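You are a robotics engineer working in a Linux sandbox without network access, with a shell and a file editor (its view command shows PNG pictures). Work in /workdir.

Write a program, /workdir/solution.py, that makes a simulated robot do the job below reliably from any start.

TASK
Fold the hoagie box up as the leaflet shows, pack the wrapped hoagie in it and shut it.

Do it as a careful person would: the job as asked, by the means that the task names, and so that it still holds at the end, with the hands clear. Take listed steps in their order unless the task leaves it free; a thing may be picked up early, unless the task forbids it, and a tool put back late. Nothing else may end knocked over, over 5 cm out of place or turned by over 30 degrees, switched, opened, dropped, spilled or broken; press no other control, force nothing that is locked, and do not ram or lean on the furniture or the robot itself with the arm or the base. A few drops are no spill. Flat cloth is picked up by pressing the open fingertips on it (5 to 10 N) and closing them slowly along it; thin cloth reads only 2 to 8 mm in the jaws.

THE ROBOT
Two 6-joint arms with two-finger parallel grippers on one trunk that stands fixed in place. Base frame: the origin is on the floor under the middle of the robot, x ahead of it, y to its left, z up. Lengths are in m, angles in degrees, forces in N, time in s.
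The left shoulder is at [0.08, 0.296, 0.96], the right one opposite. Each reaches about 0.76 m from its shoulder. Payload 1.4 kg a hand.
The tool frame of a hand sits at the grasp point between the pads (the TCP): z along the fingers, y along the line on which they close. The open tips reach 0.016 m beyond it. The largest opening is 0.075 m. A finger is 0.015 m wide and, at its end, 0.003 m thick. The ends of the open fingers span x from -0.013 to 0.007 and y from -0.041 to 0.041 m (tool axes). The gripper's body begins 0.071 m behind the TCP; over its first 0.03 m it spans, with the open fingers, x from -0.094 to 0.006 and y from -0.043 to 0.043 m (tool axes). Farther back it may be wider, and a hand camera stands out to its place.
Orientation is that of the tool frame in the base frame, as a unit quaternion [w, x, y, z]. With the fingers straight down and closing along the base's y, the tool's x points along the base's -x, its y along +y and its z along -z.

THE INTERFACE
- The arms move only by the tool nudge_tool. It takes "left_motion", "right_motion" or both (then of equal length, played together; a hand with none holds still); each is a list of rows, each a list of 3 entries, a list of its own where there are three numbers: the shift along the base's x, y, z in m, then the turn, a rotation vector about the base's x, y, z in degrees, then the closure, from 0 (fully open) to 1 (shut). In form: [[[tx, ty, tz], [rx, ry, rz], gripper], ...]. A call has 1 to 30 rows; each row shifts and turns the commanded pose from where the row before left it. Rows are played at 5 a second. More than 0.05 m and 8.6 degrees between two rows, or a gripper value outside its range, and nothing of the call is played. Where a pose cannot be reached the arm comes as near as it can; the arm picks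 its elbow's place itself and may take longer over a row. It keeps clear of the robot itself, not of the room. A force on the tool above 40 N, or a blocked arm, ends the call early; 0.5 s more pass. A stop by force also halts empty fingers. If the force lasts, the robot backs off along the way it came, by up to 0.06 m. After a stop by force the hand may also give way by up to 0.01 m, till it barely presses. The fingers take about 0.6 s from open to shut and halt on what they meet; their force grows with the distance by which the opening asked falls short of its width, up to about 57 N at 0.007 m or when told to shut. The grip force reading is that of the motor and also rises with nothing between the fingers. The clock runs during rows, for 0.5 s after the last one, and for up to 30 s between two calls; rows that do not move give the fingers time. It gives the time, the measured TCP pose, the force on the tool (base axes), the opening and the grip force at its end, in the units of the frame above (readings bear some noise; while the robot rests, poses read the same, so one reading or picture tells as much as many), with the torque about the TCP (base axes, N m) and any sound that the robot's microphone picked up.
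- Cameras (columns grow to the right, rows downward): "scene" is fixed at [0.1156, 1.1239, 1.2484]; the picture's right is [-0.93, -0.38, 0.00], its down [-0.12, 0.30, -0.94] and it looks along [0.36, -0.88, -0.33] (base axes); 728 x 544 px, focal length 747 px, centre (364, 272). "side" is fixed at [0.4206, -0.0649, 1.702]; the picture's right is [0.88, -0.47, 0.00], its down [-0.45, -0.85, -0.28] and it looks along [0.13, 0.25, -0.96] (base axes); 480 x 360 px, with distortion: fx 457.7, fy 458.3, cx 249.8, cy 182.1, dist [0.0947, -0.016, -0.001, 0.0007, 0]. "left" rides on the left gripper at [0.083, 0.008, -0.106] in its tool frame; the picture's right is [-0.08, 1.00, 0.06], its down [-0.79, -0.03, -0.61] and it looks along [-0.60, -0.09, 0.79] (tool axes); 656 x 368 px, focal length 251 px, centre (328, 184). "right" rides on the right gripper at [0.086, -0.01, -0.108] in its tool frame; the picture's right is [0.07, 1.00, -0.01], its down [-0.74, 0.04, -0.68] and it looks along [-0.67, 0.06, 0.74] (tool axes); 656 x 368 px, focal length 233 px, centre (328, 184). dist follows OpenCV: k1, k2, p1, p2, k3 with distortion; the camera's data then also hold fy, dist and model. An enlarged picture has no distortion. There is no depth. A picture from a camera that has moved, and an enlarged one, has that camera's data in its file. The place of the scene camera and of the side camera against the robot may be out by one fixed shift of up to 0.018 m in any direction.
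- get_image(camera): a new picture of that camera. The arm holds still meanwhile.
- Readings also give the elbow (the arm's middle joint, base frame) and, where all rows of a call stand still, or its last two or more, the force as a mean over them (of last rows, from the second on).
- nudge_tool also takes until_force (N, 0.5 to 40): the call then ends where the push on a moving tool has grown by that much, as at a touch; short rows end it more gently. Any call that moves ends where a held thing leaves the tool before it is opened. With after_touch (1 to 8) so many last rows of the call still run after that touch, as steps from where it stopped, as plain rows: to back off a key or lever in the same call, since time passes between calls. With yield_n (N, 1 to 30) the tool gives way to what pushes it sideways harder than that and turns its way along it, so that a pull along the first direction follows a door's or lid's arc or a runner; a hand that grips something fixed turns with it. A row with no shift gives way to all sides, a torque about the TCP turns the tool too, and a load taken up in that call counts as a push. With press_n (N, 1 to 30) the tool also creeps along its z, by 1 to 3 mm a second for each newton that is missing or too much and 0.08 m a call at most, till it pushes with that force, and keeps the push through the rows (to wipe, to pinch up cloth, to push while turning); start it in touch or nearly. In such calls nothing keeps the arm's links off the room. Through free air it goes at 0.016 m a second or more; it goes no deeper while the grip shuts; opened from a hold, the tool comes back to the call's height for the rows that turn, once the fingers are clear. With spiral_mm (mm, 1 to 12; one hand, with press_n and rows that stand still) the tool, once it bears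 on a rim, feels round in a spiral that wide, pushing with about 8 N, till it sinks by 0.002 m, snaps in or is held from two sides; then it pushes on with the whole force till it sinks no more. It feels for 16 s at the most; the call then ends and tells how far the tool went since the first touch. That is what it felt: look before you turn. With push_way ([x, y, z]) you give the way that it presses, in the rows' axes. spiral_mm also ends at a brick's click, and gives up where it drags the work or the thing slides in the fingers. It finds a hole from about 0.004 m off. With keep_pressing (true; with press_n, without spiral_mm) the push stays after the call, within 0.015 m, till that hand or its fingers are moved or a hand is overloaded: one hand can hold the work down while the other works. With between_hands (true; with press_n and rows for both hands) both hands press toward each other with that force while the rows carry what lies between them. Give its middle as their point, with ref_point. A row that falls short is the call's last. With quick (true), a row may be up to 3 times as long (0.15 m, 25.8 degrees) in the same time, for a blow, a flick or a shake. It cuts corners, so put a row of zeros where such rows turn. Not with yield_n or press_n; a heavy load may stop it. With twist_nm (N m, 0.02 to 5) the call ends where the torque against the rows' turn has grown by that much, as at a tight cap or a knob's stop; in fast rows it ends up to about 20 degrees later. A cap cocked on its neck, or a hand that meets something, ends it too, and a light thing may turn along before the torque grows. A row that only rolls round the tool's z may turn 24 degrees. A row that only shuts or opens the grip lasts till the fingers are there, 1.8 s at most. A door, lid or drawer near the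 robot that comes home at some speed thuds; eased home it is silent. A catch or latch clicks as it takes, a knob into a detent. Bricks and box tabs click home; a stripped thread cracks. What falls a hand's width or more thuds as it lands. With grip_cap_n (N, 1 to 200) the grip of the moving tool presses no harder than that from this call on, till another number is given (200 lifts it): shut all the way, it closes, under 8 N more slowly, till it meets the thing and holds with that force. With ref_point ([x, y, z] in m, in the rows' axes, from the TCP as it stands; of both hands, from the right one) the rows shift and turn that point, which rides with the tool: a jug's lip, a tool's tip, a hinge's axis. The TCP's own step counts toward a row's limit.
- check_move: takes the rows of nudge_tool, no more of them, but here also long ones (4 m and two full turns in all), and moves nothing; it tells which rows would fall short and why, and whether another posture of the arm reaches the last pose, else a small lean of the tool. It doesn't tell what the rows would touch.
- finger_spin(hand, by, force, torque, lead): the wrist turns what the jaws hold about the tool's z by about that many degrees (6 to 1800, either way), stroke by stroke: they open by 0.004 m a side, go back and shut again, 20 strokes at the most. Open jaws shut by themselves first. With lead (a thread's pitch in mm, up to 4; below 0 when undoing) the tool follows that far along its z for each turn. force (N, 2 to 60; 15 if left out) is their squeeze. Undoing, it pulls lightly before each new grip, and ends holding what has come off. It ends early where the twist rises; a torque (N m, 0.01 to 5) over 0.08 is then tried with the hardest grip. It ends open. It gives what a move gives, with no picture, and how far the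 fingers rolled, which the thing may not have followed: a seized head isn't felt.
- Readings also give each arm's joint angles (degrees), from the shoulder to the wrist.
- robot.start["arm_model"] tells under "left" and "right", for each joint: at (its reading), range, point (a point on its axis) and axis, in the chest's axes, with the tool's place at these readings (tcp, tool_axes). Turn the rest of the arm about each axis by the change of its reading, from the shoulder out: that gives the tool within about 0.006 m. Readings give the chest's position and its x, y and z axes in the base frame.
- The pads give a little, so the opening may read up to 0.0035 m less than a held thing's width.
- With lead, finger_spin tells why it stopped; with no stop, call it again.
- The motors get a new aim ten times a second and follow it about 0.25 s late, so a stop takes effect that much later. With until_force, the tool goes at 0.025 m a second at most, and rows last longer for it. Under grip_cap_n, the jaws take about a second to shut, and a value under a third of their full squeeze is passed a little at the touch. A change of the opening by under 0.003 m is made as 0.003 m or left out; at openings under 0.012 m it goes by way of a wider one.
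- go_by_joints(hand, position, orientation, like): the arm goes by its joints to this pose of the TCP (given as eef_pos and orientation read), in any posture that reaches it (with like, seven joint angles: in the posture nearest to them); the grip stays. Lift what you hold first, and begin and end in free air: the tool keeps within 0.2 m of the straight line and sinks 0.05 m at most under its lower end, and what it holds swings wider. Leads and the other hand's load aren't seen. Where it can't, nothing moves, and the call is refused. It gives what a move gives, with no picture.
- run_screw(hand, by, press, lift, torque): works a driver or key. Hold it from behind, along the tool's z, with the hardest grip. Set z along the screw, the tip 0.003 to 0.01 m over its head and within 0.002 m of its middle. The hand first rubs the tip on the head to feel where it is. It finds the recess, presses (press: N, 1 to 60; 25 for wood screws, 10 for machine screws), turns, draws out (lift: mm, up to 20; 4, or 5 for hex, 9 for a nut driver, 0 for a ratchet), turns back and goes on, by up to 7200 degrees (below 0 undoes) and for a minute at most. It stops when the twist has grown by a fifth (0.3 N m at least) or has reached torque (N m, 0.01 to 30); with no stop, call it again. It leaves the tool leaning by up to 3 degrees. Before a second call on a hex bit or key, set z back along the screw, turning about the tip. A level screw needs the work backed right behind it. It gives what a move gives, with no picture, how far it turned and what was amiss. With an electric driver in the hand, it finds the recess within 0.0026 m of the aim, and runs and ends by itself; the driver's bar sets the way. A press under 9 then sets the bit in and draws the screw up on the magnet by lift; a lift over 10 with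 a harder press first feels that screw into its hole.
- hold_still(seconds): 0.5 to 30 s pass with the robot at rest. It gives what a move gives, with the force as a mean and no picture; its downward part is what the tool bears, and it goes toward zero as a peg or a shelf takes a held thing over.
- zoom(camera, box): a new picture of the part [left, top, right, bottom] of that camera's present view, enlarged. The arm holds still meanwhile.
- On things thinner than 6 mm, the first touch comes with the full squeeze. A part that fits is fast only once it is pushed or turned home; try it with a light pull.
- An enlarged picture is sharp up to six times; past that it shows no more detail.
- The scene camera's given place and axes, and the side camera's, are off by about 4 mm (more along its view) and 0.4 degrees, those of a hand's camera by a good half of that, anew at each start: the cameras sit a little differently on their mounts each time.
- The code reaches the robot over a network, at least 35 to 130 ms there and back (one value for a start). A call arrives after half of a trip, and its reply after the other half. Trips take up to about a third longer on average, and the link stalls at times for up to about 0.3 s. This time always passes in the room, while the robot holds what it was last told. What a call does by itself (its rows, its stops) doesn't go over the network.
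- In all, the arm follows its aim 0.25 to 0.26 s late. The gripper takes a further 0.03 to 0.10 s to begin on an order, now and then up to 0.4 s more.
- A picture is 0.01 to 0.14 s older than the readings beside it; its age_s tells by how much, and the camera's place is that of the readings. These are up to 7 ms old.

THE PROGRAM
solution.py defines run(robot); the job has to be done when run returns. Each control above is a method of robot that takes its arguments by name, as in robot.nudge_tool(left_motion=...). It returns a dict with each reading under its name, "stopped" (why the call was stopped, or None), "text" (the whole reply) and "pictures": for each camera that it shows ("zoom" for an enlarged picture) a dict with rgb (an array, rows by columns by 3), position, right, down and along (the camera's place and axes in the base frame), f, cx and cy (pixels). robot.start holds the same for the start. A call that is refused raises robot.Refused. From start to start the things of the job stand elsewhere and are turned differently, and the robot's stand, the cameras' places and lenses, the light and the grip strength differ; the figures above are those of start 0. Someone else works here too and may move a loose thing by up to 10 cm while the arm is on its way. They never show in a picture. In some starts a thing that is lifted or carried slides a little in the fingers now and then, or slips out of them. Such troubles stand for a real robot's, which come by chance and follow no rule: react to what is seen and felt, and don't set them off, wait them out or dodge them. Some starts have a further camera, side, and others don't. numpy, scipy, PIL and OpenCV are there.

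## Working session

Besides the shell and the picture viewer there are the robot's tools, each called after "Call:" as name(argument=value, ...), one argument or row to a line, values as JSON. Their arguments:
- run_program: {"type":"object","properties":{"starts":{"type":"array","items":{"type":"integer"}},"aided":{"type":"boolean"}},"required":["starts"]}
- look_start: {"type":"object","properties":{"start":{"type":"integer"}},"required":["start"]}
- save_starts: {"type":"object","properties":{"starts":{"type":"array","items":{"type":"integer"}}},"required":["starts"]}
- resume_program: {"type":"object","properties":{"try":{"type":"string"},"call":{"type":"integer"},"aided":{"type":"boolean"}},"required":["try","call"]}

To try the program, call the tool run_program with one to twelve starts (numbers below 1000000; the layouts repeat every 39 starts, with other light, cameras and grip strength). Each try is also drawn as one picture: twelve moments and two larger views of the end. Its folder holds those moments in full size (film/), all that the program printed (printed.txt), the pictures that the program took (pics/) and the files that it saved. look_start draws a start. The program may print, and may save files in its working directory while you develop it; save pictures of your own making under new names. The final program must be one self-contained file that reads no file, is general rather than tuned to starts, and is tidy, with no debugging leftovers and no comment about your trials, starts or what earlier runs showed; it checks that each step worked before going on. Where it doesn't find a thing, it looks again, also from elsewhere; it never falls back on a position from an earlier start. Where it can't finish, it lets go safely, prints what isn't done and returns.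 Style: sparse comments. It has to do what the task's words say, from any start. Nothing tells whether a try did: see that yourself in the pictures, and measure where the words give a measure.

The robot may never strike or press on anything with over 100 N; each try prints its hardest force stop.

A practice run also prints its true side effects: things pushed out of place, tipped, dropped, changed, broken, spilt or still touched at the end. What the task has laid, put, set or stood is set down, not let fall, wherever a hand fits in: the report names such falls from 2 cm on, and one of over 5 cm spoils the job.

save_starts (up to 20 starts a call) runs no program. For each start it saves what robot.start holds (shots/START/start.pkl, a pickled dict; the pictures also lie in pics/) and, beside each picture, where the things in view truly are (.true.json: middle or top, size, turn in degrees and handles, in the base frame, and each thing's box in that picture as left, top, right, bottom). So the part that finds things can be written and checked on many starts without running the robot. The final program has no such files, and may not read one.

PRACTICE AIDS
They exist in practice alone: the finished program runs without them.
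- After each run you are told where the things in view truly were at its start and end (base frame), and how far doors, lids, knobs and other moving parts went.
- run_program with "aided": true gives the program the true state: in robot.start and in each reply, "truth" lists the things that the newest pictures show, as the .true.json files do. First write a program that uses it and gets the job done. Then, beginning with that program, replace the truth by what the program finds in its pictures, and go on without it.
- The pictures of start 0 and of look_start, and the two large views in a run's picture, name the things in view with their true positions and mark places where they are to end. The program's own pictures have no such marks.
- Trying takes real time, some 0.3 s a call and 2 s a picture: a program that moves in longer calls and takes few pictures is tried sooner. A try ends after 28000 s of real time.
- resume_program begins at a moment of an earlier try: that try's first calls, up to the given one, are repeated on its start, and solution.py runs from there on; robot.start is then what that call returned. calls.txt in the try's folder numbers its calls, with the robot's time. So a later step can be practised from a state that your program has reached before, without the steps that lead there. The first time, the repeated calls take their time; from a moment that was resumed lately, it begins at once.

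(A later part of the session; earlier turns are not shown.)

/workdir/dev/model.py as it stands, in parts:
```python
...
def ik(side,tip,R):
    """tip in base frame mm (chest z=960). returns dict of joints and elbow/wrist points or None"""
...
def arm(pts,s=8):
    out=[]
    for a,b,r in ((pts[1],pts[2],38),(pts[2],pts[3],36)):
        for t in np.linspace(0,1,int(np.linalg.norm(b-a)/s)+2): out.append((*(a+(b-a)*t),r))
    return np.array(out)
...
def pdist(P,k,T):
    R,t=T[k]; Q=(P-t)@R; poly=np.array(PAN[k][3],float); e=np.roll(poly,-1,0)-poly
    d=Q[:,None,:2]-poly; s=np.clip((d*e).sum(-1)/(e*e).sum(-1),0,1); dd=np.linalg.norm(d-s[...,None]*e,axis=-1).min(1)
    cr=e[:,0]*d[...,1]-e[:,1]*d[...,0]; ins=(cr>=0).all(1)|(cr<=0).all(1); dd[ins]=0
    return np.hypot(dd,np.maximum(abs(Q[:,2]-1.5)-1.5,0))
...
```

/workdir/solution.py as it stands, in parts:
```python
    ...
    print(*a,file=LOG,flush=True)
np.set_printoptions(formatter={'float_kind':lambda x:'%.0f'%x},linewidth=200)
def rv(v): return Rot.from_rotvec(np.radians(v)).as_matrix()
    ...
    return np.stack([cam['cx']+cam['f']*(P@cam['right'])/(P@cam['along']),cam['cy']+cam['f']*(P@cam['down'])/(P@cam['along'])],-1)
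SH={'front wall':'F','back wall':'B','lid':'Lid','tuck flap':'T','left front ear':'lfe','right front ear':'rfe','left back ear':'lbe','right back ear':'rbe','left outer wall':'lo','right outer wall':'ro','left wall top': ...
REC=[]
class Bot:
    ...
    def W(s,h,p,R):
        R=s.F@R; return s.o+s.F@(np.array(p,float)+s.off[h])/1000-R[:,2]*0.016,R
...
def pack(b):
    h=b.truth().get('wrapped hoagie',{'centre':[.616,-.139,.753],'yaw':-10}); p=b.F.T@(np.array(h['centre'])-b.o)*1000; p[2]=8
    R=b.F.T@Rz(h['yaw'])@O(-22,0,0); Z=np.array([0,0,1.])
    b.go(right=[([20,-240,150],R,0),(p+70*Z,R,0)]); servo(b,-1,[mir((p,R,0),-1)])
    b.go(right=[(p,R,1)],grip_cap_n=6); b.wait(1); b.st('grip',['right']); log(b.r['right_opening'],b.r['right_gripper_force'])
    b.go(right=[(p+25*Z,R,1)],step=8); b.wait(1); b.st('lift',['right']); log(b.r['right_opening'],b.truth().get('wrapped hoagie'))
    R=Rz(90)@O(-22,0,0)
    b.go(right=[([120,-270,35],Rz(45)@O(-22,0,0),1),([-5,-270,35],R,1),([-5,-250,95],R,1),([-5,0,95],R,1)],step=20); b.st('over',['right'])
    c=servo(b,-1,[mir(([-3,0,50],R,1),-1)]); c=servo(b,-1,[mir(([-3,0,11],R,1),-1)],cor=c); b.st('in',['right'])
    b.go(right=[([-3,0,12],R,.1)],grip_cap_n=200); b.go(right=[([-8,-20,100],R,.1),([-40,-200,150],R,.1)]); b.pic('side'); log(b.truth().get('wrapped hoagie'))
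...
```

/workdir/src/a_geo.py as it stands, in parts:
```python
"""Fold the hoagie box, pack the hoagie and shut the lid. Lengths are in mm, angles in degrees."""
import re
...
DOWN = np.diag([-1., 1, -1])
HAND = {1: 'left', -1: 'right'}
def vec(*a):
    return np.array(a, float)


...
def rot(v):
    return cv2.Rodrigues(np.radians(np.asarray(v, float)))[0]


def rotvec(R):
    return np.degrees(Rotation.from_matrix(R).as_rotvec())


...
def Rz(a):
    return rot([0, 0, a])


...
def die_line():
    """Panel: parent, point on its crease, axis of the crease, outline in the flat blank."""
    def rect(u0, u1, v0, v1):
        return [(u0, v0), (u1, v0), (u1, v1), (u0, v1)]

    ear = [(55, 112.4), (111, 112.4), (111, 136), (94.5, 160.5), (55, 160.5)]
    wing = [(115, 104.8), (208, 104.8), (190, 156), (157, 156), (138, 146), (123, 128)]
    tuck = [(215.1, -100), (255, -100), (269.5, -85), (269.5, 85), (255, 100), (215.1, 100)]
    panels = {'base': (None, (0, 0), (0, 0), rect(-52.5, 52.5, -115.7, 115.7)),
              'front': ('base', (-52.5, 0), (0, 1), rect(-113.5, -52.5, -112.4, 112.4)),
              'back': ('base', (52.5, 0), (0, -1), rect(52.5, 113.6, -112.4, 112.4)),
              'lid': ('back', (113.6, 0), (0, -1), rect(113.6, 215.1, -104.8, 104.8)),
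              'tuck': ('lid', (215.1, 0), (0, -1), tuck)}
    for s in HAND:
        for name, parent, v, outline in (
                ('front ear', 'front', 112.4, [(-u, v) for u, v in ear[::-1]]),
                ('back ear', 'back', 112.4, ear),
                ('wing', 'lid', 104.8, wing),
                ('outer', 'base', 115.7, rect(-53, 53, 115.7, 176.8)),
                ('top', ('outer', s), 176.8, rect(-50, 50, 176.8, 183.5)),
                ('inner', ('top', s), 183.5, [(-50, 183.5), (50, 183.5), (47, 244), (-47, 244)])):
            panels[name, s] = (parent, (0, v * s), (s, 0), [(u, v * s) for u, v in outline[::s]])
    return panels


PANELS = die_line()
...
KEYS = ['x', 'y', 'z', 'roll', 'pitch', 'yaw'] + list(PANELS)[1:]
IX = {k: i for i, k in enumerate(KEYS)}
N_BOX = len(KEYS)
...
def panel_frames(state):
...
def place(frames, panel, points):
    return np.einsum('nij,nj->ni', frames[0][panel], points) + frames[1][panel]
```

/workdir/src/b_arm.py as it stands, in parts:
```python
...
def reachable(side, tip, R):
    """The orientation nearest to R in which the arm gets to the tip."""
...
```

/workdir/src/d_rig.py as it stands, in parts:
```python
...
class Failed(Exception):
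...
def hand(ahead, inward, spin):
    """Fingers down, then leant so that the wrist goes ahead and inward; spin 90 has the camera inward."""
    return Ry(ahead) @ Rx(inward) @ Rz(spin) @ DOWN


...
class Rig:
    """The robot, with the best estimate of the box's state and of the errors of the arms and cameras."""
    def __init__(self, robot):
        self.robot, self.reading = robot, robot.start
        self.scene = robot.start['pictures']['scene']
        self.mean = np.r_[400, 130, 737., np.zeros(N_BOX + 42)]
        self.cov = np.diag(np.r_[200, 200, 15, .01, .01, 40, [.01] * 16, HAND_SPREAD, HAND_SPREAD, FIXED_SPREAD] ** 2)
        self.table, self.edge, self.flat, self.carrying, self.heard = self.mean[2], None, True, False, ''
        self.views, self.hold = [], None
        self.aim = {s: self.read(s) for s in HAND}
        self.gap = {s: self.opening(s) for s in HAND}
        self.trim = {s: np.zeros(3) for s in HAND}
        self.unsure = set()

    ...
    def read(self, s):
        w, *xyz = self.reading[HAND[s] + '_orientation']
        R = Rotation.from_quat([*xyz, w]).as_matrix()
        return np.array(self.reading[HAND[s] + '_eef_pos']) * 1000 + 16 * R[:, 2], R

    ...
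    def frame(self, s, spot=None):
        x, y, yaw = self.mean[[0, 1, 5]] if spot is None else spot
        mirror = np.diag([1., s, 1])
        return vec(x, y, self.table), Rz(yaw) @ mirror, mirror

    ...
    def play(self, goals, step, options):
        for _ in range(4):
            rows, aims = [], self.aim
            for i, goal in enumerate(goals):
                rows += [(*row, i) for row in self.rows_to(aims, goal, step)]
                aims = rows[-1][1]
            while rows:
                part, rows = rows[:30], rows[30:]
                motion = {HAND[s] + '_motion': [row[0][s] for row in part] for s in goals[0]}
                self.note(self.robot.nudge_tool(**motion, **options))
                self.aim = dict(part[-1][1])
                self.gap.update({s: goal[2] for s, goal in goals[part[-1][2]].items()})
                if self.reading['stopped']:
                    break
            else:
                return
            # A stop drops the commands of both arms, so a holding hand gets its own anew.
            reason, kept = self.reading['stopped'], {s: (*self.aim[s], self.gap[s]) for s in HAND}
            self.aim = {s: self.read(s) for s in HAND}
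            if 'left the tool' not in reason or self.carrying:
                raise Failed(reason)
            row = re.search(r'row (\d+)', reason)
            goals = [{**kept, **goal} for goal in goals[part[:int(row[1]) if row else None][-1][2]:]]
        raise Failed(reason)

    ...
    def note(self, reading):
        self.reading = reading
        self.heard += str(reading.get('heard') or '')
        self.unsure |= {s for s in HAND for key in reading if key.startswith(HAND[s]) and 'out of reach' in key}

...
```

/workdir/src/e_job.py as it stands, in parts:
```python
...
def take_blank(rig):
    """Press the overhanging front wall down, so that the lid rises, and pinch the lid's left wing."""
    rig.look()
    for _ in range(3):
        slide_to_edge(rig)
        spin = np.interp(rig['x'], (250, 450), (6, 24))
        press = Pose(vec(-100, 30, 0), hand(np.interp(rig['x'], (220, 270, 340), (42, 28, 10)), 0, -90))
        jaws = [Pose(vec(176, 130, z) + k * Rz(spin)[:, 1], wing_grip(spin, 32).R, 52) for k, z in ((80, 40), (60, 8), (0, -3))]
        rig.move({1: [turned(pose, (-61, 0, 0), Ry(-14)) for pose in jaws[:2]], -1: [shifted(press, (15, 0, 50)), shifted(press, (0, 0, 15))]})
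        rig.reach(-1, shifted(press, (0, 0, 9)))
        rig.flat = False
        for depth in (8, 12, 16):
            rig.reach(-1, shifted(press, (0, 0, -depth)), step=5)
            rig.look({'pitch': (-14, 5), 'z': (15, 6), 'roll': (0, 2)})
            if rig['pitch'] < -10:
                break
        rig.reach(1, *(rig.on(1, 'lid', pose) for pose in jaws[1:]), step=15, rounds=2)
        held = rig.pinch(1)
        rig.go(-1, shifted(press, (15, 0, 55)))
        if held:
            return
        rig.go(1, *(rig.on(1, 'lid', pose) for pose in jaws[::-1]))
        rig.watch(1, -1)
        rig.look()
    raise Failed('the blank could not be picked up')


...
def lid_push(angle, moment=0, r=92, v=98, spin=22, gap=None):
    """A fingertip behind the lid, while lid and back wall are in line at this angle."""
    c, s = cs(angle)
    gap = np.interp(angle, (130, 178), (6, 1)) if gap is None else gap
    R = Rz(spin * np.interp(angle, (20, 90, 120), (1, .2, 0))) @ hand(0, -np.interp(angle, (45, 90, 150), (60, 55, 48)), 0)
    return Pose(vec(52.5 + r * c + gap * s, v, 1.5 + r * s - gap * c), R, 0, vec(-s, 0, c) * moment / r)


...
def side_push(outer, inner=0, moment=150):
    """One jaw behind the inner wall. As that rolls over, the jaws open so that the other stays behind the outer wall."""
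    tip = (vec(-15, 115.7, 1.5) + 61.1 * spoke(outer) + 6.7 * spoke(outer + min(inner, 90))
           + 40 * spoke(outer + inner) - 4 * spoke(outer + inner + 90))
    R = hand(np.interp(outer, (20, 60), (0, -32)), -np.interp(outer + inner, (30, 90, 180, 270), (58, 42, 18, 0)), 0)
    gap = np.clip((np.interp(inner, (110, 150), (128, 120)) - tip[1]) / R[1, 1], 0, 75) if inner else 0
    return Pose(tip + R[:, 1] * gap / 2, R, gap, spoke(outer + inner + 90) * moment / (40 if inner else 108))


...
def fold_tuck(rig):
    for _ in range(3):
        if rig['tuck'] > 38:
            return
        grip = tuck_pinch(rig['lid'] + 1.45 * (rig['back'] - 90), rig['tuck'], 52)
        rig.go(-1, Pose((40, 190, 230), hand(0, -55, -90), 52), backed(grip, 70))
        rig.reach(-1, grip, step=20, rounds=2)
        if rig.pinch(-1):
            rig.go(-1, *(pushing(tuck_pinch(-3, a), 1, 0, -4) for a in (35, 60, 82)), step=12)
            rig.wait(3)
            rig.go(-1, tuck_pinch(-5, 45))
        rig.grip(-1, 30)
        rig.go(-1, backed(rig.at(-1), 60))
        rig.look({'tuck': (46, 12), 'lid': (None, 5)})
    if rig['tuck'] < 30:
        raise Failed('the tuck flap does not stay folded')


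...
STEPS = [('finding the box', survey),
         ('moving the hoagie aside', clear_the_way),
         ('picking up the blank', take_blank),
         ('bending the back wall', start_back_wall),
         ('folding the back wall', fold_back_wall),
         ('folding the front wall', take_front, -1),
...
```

```bash
cd /workdir && grep -o '{"name": "hoagie box tuck[^}]*}' shots/10/pics/*.true.json | head -2; ls runs/070_start10/pics | wc -l
cat > dev/harness.py <<'P'


# ======== development harness
import pickle, traceback, sys, base64, zlib, time
from scipy.optimize import least_squares
np.set_printoptions(formatter={'float_kind': lambda x: '%.0f' % x}, linewidth=220)
LOG = open('log.txt', 'w')
def log(*a): print(*a, file=LOG, flush=True)
TN = {'front': ('front wall', 'F', (-52.5, 0), (-82.9, 0)), 'back': ('back wall', 'B', (52.5, 0), (83.1, 0)), 'lid': ('lid', 'L', (113.6, 0), (164.5, 0)), 'tuck': ('tuck flap', 'T', (215.1, 0), (242.3, 0))}
for s_, h_ in HAND.items():
    for k_, n_, c_, a_, b_ in (('front ear', 'front ear', 'fe', (-83.9, 112.4), (-81.6, 135.5)), ('back ear', 'back ear', 'be', (83.9, 112.4), (81.6, 135.5)), ('wing', 'lid wing', 'w', (162.5, 104.8), (164.3, 127)),
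                               ('outer', 'outer wall', 'o', (0, 115.7), (0, 146.4)), ('top', 'wall top', 't', (0, 176.8), (0, 180.3)), ('inner', 'inner wall', 'i', (0, 183.5), (0, 213.6))):
        TN[k_, s_] = (h_ + ' ' + n_, h_[0] + c_, (a_[0], a_[1] * s_), (b_[0], b_[1] * s_))
SHORT = ['x', 'y', 'z', 'roll', 'pit', 'yaw'] + [TN[k][1] for k in KEYS[6:]]
D = {'truth': {}, 'gauge': None, 'last': np.zeros(N_BOX), 'looks': [], 'cp': {}, 'calls': 0, 'step': 0}

class Spy:
    def __init__(s, robot): s.r = robot; s.start = robot.start; s.Refused = robot.Refused
    def __getattr__(s, k):
        def f(**a):
            r = getattr(s.r, k)(**a)
            if r.get('pictures'): D['truth'].update({t['name'].replace('hoagie box ', ''): t for t in r.get('truth', [])})
            if r.get('stopped'): log('    STOP', where(), r['stopped'][:75])
            for q in r:
                if 'out of reach' in q: log('    SHORT', where(), q[:5], r[q][-80:])
            if r.get('heard'): log('    HEARD', where(), r['heard'])
            if k == 'nudge_tool': D.setdefault('trace', []).append((D['step'], where(), {q: v for q, v in r.items() if q not in ('text', 'pictures')}, D['rig'].mean.copy(), D['rig'].table))
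            return r
        return f

def where():
    st = [f for f in traceback.extract_stack() if JOB0 < f.lineno < JOB1]
    return f'{st[-1].name}:{st[-1].lineno - JOB0}' if st else ''

def true_state(T, guess):
    x = guess.copy(); K = [k for k in TN if TN[k][0] in T]
    if not K: return None
    for k in K: x[IX[k]] = T[TN[k][0]]['now']
    idx = np.array([list(PANELS).index(k) for k in K for _ in (0, 1)]); P = np.array([(*TN[k][j], 1.5) for k in K for j in (2, 3)])
    Q = np.array([T[TN[k][0]][j] for k in K for j in ('pivot', 'centre')]) * 1000
    free = list(range(6)) + [IX[k] for k in TN if k not in K]
    def res(p):
        y = x.copy(); y[free] = p
        return np.r_[(place(panel_frames(y), idx, P) - Q).ravel(), (p - x[free]) * .01]
    x[free] = least_squares(res, x[free]).x
    return x

def gauged(t):
    a, b = D['gauge']; t = t.copy(); t[:3] = b[:3] + Rz(b[5] - a[5]) @ (t[:3] - a[:3]); t[5] += b[5] - a[5]
    return t

def pack_view(v):
    return {**{k: a for k, a in vars(v).items() if k in ('name', 'f', 'centre', 'side', 'carrier', 'mount', 'spheres', 'radii')},
            'jpg': cv2.imencode('.jpg', v.rgb[..., ::-1], [cv2.IMWRITE_JPEG_QUALITY, 96, cv2.IMWRITE_JPEG_SAMPLING_FACTOR, cv2.IMWRITE_JPEG_SAMPLING_FACTOR_444])[1]}

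def dump(rec):
    with open('looks.pkl', 'ab') as f: pickle.dump(rec, f)

_settle, _hoagie = Rig.settle, find_hoagie
def settle(self, mean, cov, *a):
    rec = dict(kind='box', step=D['step'], where=where(), t=self.reading['t'], mean=mean.copy(), cov=cov.copy(), before=self.mean.copy(), flat=self.flat, table=self.table, views=[pack_view(v) for v in self.views], extra=a)
    t0 = time.process_time(); err = None
    try: out = _settle(self, mean, cov, *a)
    except Failed as e: out, err = None, e
    t0 = time.process_time() - t0
    t = true_state(D['truth'], mean[:N_BOX]); D['truth'] = {}; x = self.mean[:N_BOX].copy(); o = ''
    if t is not None:
        if self.flat and (D['gauge'] is None or np.linalg.norm((gauged(t) - x)[:3]) < 10): D['gauge'] = t, x
        t = gauged(t); e = x - t
        o = ' ERR ' + ' '.join(f'{n}{v:+.0f}' for n, v, lim in zip(SHORT, e, [2.5, 2.5, 2.5, 1.5, 2, 1.5] + [4] * 4 + [7] * 12) if abs(v) > lim)
        o = o if len(o) > 5 else ''
        if USE_TRUTH and not self.flat: self.mean[:N_BOX] = t; o = o if SHOW_ERR else ''
    rec.update(truth=t, est=x); dump(rec); D['n'] = D.get('n', -1) + 1
    y = (x if t is None else t).copy(); y[2] -= self.table; ch = abs(y - D['last']) > 2.5; D['last'][ch] = y[ch]
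    if ch.any() or o: log(f"  #{D['n']} {self.reading['t']:.0f}s {where()}", ' '.join(f'{n}={v:.0f}' for n, v, c in zip(SHORT, y, ch) if c) + o)
    if t is not None and y[2] < -40: raise Failed('fell')
    if err and not USE_TRUTH: raise err
    return True if USE_TRUTH and not self.flat else out
Rig.settle = settle

def find_hoagie(views, box, z, *a):
    f = _hoagie(views, box, z, *a); h = D['truth'].get('wrapped hoagie'); D['truth'] = {}; t = None
    if h and D['gauge']: t = gauged(np.r_[np.array(h['centre']) * 1000, 0, 0, h['yaw']])
    dump(dict(kind='hoagie', step=D['step'], where=where(), box=box.copy(), z=z, extra=a, mean=D['rig'].mean.copy(), views=[pack_view(v) for v in views], truth=t, est=f)); D['n'] = D.get('n', -1) + 1
    log(f"  #{D['n']} hoagie", None if f is None else np.r_[f[0][:2], f[1]], '' if t is None else f"tilt {h['tilt']} true {t}" if f is None else f"err {np.r_[f[0] - t[:3], (f[1] - t[5] + 90) % 180 - 90]}")
    return f

def run(robot):
    spy = Spy(robot); first = 0
    if RESUME:
        first, state, D['gauge'] = pickle.loads(zlib.decompress(base64.b64decode(RESUME)))
        rig = Rig.__new__(Rig); vars(rig).update(state, robot=spy, reading=robot.start, views=[])
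    else: rig = Rig(spy)
    D['rig'] = rig; result = 'ALL DONE'
    try:
        for i, (name, step, *args) in enumerate(STEPS):
            if i < first: continue
            state = {k: v for k, v in vars(rig).items() if k not in ('robot', 'views', 'reading')}; state['scene'] = dict(rig.scene, rgb=np.zeros(np.shape(rig.scene['rgb']), np.uint8))
            D['cp'][i] = rig.reading['t'], base64.b64encode(zlib.compress(pickle.dumps((i, state, D['gauge'])))); D['step'] = i
            if i > LAST: result = 'stopped as asked'; break
            log(f'[{i}] {name}'); step(rig, *args)
    except Failed as e: result = f'FAILED [{i}] {e}'
    except Exception: result = f'CRASH [{i}] ' + traceback.format_exc()[-600:]
    log(result, f"{rig.reading['t']:.0f}s"); pickle.dump(D['cp'], open('cp.pkl', 'wb')); pickle.dump(D.get('trace'), open('trace.pkl', 'wb'))
P
cat > dev/build.py <<'P'
"""build.py [truth=1] [err=0] [last=N] [run=NNN_startK step=I]"""
import sys,pickle,re,glob
A=dict(a.split('=') for a in sys.argv[1:]); rd=lambda f:open('/workdir/'+f).read()
def source(A):
    head=''.join(rd('src/'+f) for f in ('a_geo.py','b_arm.py','c_vis.py','d_rig.py')); job=rd('src/e_job.py'); res=None
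    if 'run' in A:
        d=glob.glob(f"/workdir/runs/{A['run']}")[0]; t,res=pickle.load(open(d+'/cp.pkl','rb'))[int(A['step'])]
        L=open(d+'/calls.txt').read().splitlines(); print(d.split('/')[-1],t,[l[:60] for l in L if any(abs(float(x)-t)<.3 for x in re.findall(r'(\d+\.\d+) s',l))])
    n=head.count('\n')
    return head+job+f"\nJOB0, JOB1, USE_TRUTH, SHOW_ERR, LAST, RESUME = {n}, {n+job.count(chr(10))}, {A.get('truth',0)}, {A.get('err',0)}, {A.get('last',99)}, {res!r}\n"+rd('dev/harness.py')
if __name__=='__main__': s=source(A); compile(s,'s','exec'); open('/workdir/solution.py','w').write(s)
P
cat > dev/dry2.py <<'P'
"""dry2.py layouts...: runs the job on a make-believe robot, reports bent orientations and near collisions"""
import sys,os,pickle,traceback; sys.path.insert(0,'/workdir/dev'); os.chdir('/tmp'); args=sys.argv[1:]; sys.argv=sys.argv[:1]
import model as M, numpy as np, build
from scipy.spatial import cKDTree
exec(compile(build.source({}),'s','exec')); LAY=pickle.load(open('/workdir/dev/layouts.pkl','rb')); _loaded=loaded; W={}
def warn(k,v):
    k=(D['step'],where(),k)
    if k not in W or v<W[k][0]: W[k]=(v,n)
def loaded(s,tip,R,f):
    p,Q=_loaded(s,tip,R,f); a=np.linalg.norm(rotvec(reachable(s,p,Q)@Q.T))
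    if a>3: warn('LR'[s<0]+' loadbend',-a)
    return tip,R
_cmd=Rig.command
def command(self,s,pose):
    o=_cmd(self,s,pose); _,ax,m=self.frame(s); a=np.linalg.norm(rotvec(o[1]@(ax@pose.R@m).T))
    if a>5 and D['step']: warn('LR'[s<0]+' bend',-a)
    return o
Rig.command=command
class Fake:
    def __init__(s): s.P={1:(vec(300,200,980),DOWN),-1:(vec(300,-150,980),DOWN)}; s.g={1:0,-1:0}; s.t=0; s.start=dict(s.rd(),pictures={'scene':None})
    def rd(s):
        r={'t':s.t,'stopped':None,'heard':'click' if 'roll_side' in where() else None}
        for k,h in HAND.items():
            q=Rotation.from_matrix(s.P[k][1]).as_quat(); r.update({h+'_eef_pos':s.P[k][0]/1000,h+'_orientation':[q[3],*q[:3]],h+'_opening':max(.075*(1-s.g[k]),.045 if 'hoagie' in where() or 'pack' in where() else .002),h+'_gripper_force':5,h+'_contact_force':[0,0,0]})
        return r
    def hold_still(s,seconds): s.t+=seconds; return s.rd()
    def nudge_tool(s,left_motion=None,right_motion=None,**kw):
        ms={k:m for k,m in ((1,left_motion),(-1,right_motion)) if m}; s.t+=.6; N=len(left_motion or right_motion)
        for i in range(N):
            s.t+=.2
            for k,m in ms.items():
                d,a,g=m[i]; assert np.linalg.norm(d)<=.05 and np.linalg.norm(a)<=8.6
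                s.P[k]=(s.P[k][0]+1000*np.array(d),rot(a)@s.P[k][1]); s.g[k]=g
            if (N-1-i)%2: continue
            H={k:M.hand(p+16*R[:,2],R,s.g[k]) for k,(p,R) in s.P.items()}; fr=panel_frames(rig.mean[:N_BOX]); T={({'L':'Lid'}.get(nm,nm)):(R,t) for nm,R,t in zip(['base']+SHORT[6:],*fr)}
            for k in ms:
                c='LR'[k<0]; p,R=s.P[k]; q=M.ik(k,p+16*R[:,2],R)
                if not q['pts']: warn(c+' REACH',515-q['L']); continue
                if abs(q['j'][4])>70: warn(c+' j5',-abs(q['j'][4]))
                if q['j'][2]>168: warn(c+' j3',-q['j'][2])
                A=M.arm(q['pts'],20); d=(np.hypot(np.maximum(A[:,0]-150,0),np.maximum(A[:,2]-893,0))-A[:,3]).min()
                if d<15: warn(c+' arm/stand',d)
                for part,P in H[k].items():
                    P=P[::4]; d=np.hypot(np.maximum(P[:,0]-150,0),np.maximum(P[:,2]-893,0)).min()
                    if d<15: warn(f'{c} {part}/stand',d)
                    Q=P if part[0]!='f' else P[np.linalg.norm(P-p,axis=1)>50]
                    if Q[:,2].min()-rig.table<5: warn(f'{c} {part}/table',Q[:,2].min()-rig.table)
                    if part[0]!='f':
                        for pn in ('Lid','T','lw','rw','F','B','lo','ro','li','ri'):
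                            d=M.pdist(P,pn,T).min()
                            if d<4: warn(f'{c} {part}/{pn}',d)
            a,b=[np.vstack(list(H[k].values())) for k in H]; d=cKDTree(a[::4]).query(b[::9],distance_upper_bound=30)[0].min()
            if d<18: warn('hands',d)
        return s.rd()
def look(self,expected=(),*a,**k):
    for k,(v,_) in {'z':(0,0),'roll':(0,0),'pitch':(0,0),**dict(expected)}.items():
        if v is not None: self.mean[IX[k]]=v+self.table*(k=='z')
Rig.look=look
def find_blank(rig): rig.mean[[0,1,2,5]]=LAY[n][1]; rig.table=rig.mean[2]
def find_edge(rig): rig.edge=LAY[n][0]
def see_hoagie(rig,about=None,*a,**k):
    global HO
    if sys._getframe(1).f_code.co_name not in ('seek_hoagie','take_hoagie'): HO=np.array(about)
    return HO
for n in map(int,args):
    f=Fake(); rig=Rig(f); HO=LAY[n][2][[0,1,3]]
    for i,(name,step,*a) in enumerate(STEPS): D['step']=i; step(rig,*a)
    print(n,'time',int(f.t))
import itertools
for k,g in itertools.groupby(sorted(W),key=lambda k:k[:2]): print(*k,' '.join(f'[{q[2]} {W[q][0]:.0f} @{W[q][1]}]' for q in g))
P
time python3 dev/dry2.py 10
```

```text
58
10 time 422
4 fold_back_wall:263 [L body/lw 2 @10]
4 fold_back_wall:267 [L body/Lid 1 @10] [L body/lw 0 @10]
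4 fold_back_wall:269 [L body/lw 0 @10]
4 fold_back_wall:273 [L body/Lid 2 @10] [L body/lw 0 @10]
6 flatten_wing:387 [L bend -12 @10]
6 flatten_wing:388 [L bend -18 @10]
6 fold_ear:367 [L body/lw 4 @10]
6 fold_ear:368 [L body/lw 3 @10]
6 fold_ear:370 [L body/lw 0 @10]
8 take_front:311 [L arm/stand 10 @10]
18 shut:606 [hands 2 @10]
real	0m4.805s
user	0m4.773s
sys	0m0.070s
```

```bash
cd /workdir && wc -l src/*.py dev/harness.py dev/build.py && cat src/a_geo.py src/b_arm.py
```

```text
  133 src/a_geo.py
   70 src/b_arm.py
  222 src/c_vis.py
  232 src/d_rig.py
  632 src/e_job.py
  104 dev/harness.py
   11 dev/build.py
 1404 total
"""Fold the hoagie box, pack the hoagie and shut the lid. Lengths are in mm, angles in degrees."""
import re
from collections import namedtuple
from itertools import product

import cv2
import numpy as np
from scipy.linalg import block_diag
from scipy.optimize import minimize
from scipy.spatial.transform import Rotation

UP = np.array([0, 0, 1.])
DOWN = np.diag([-1., 1, -1])
HAND = {1: 'left', -1: 'right'}


def vec(*a):
    return np.array(a, float)


def cs(a):
    return np.cos(np.radians(a)), np.sin(np.radians(a))


def unit(v):
    return v / np.maximum(np.linalg.norm(v, axis=-1, keepdims=True), 1e-9)


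def rot(v):
    return cv2.Rodrigues(np.radians(np.asarray(v, float)))[0]


def rotvec(R):
    return np.degrees(Rotation.from_matrix(R).as_rotvec())


def Rx(a):
    return rot([a, 0, 0])


def Ry(a):
    return rot([0, a, 0])


def Rz(a):
    return rot([0, 0, a])


# ---------------------------------------------------------------- the box
# Box axes: u toward the lid, v to the left, z up from the table.

def die_line():
    """Panel: parent, point on its crease, axis of the crease, outline in the flat blank."""
    def rect(u0, u1, v0, v1):
        return [(u0, v0), (u1, v0), (u1, v1), (u0, v1)]

    ear = [(55, 112.4), (111, 112.4), (111, 136), (94.5, 160.5), (55, 160.5)]
    wing = [(115, 104.8), (208, 104.8), (190, 156), (157, 156), (138, 146), (123, 128)]
    tuck = [(215.1, -100), (255, -100), (269.5, -85), (269.5, 85), (255, 100), (215.1, 100)]
    panels = {'base': (None, (0, 0), (0, 0), rect(-52.5, 52.5, -115.7, 115.7)),
              'front': ('base', (-52.5, 0), (0, 1), rect(-113.5, -52.5, -112.4, 112.4)),
              'back': ('base', (52.5, 0), (0, -1), rect(52.5, 113.6, -112.4, 112.4)),
              'lid': ('back', (113.6, 0), (0, -1), rect(113.6, 215.1, -104.8, 104.8)),
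              'tuck': ('lid', (215.1, 0), (0, -1), tuck)}
    for s in HAND:
        for name, parent, v, outline in (
                ('front ear', 'front', 112.4, [(-u, v) for u, v in ear[::-1]]),
                ('back ear', 'back', 112.4, ear),
                ('wing', 'lid', 104.8, wing),
                ('outer', 'base', 115.7, rect(-53, 53, 115.7, 176.8)),
                ('top', ('outer', s), 176.8, rect(-50, 50, 176.8, 183.5)),
                ('inner', ('top', s), 183.5, [(-50, 183.5), (50, 183.5), (47, 244), (-47, 244)])):
            panels[name, s] = (parent, (0, v * s), (s, 0), [(u, v * s) for u, v in outline[::s]])
    return panels


PANELS = die_line()
# The state of the box: position, roll, pitch, yaw, then the angle of every crease.
KEYS = ['x', 'y', 'z', 'roll', 'pitch', 'yaw'] + list(PANELS)[1:]
IX = {k: i for i, k in enumerate(KEYS)}
N_BOX = len(KEYS)


def lineage(name):
    return [name] + lineage(PANELS[name][0]) if name else []


CARRIED = np.array([[k in lineage(name) for k in KEYS[6:]] for name in PANELS])
CREASE_POINT = np.array([(*p[1], 1.5) for p in PANELS.values()])
CREASE_AXIS = np.array([(*p[2], 0.) for p in PANELS.values()])


def panel_frames(state):
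    frames = {'base': (Rz(state[5]) @ Ry(state[4]) @ Rx(state[3]), state[:3])}
    for name, angle in zip(KEYS[6:], state[6:]):
        parent, point, axis, _ = PANELS[name]
        R, c = rot([axis[0] * angle, axis[1] * angle, 0]), vec(*point, 1.5)
        R0, t0 = frames[parent]
        frames[name] = R0 @ R, R0 @ (c - R @ c) + t0
    return tuple(map(np.array, zip(*frames.values())))


def outline_tables():
    sides, marks = np.zeros((len(PANELS), 10, 3)), []
    sides[..., 2] = -1e3
    for k, (_, _, _, outline) in enumerate(PANELS.values()):
        corners = np.array(outline, float)
        for i, (a, b) in enumerate(zip(corners, np.roll(corners, -1, 0))):
            d, n = unit(b - a), int(np.linalg.norm(b - a) / 7)
            out = vec(d[1], -d[0])
            sides[k, i] = *out, -out @ a
            marks += [(k, *(a + (b - a) * (j + .5) / n), 1.5, *out, 0) for j in range(n)]
    marks = np.array(marks)
    return sides, marks[:, 0].astype(int), marks[:, 1:4], marks[:, 4:]


SIDES, MARK_PANEL, MARK_POINT, MARK_OUT = outline_tables()


def cast(frames, eye, points):
    """Per panel and point, the share of the way from the eye at which the panel is met."""
    R, t = frames
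    e = np.einsum('kij,ki->kj', R, eye - t)[:, None]
    d = (points - eye) @ R
    share = (1.5 - e[..., 2]) / np.where(abs(d[..., 2]) < 1e-6, 1e-6, d[..., 2])
    hit = e[..., :2] + share[..., None] * d[..., :2]
    inside = (hit @ SIDES[..., :2].transpose(0, 2, 1) + SIDES[:, None, :, 2]).max(-1) < 0
    return np.where(inside & (share > 0), share, np.inf)



def place(frames, panel, points):
    return np.einsum('nij,nj->ni', frames[0][panel], points) + frames[1][panel]


# ---------------------------------------------------------------- the arms
# Poses are those of the fingertips.

STIFFNESS = vec(80, 80, 80, 10, 10, 10) * 1000 / 57.3
FINGER = np.array([(-1, 2, -4, 8), (-4, 3, -15, 11), (-9, 5, -28, 17), (-17, 8, -44, 25),
                   (-12, 11, -64, 24), (-45, 11, -64, 25), (-78, 11, -72, 22)], float)
PALM = np.array([(x, y, -98, 27) for x in (-12, -45, -78) for y in (-28, 0, 28)]
                + [(-44, 0, -h, 38) for h in (130, 165, 200)]
                + [(10, 0, -128, 16), (35, 0, -128, 16), (87, 0, -120, 32)], float)


def arm_axes(side, tip, R):
    """A point on the axis of each joint, and the axes."""
    z = R[:, 2]
    wrist, foot = tip - 182 * z - 44 * R[:, 0], vec(60, 300 * side, 960)
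    out = unit((wrist - foot) * [1, 1, 0])
    n = vec(-out[1], out[0], 0)
    link = unit(z - n * (z @ n))
    shoulder, knuckle = foot + 20 * out, wrist - 74 * link
    span = knuckle - shoulder
    far = np.clip(np.linalg.norm(span), 30, 515)
    rise = np.arctan2(span[2], span @ out) + np.arccos((264 ** 2 + far ** 2 - 252.3 ** 2) / (528 * far))
    elbow = shoulder + 264 * (out * np.cos(rise) + UP * np.sin(rise))
    return np.array([foot, shoulder, elbow, knuckle, wrist, wrist]), np.array([UP, n, n, n, np.cross(n, link), z])


def bent(side, tip, R, angles):
    """The pose after the joints have turned on by these angles."""
    for point, axis, angle in list(zip(*arm_axes(side, tip, R), angles))[::-1]:
        turn = rot(axis * angle)
        tip, R = point + turn @ (tip - point), turn @ R
    return tip, R


def loaded(side, tip, R, force):
    """The aim at which the soft arm, held at this pose, pushes with this force."""
    points, axes = arm_axes(side, tip, R)
    return bent(side, tip, R, np.cross(axes, tip - points) @ force / STIFFNESS)


def angle_about(axis, a, b):
    return np.degrees(np.arctan2(np.cross(a, b) @ axis, a @ b))


def reachable(side, tip, R):
    """The orientation nearest to R in which the arm gets to the tip."""
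    for _ in range(90):
        (_, shoulder, elbow, knuckle, wrist, _), axes = arm_axes(side, tip, R)
        pitch = angle_about(axes[3], knuckle - elbow, wrist - knuckle) - 13.8
        roll = angle_about(axes[5], axes[4], R[:, 0])
        if np.linalg.norm(knuckle - shoulder) > 508 or pitch > 85:
            R = rot(-axes[3]) @ R
        elif pitch < -85:
            R = rot(axes[3]) @ R
        elif abs(roll) > 115:
            R = rot(-np.sign(roll) * axes[5]) @ R
        else:
            break
    return R


def arm_spheres(side, tip, R, gap):
    finger = FINGER + [0, gap / 2, 0, 0]
    hand = np.vstack([finger, finger * [1, -1, 1, 1], PALM])
    hand[:, :3] = hand[:, :3] @ R.T + tip
    points = arm_axes(side, tip, R)[0]
    links = np.vstack([np.linspace(a, b, n) for a, b, n in zip(points[1:], points[2:], (7, 7, 3))])
    return np.vstack([hand, np.c_[links, np.full(len(links), 50)]])
```

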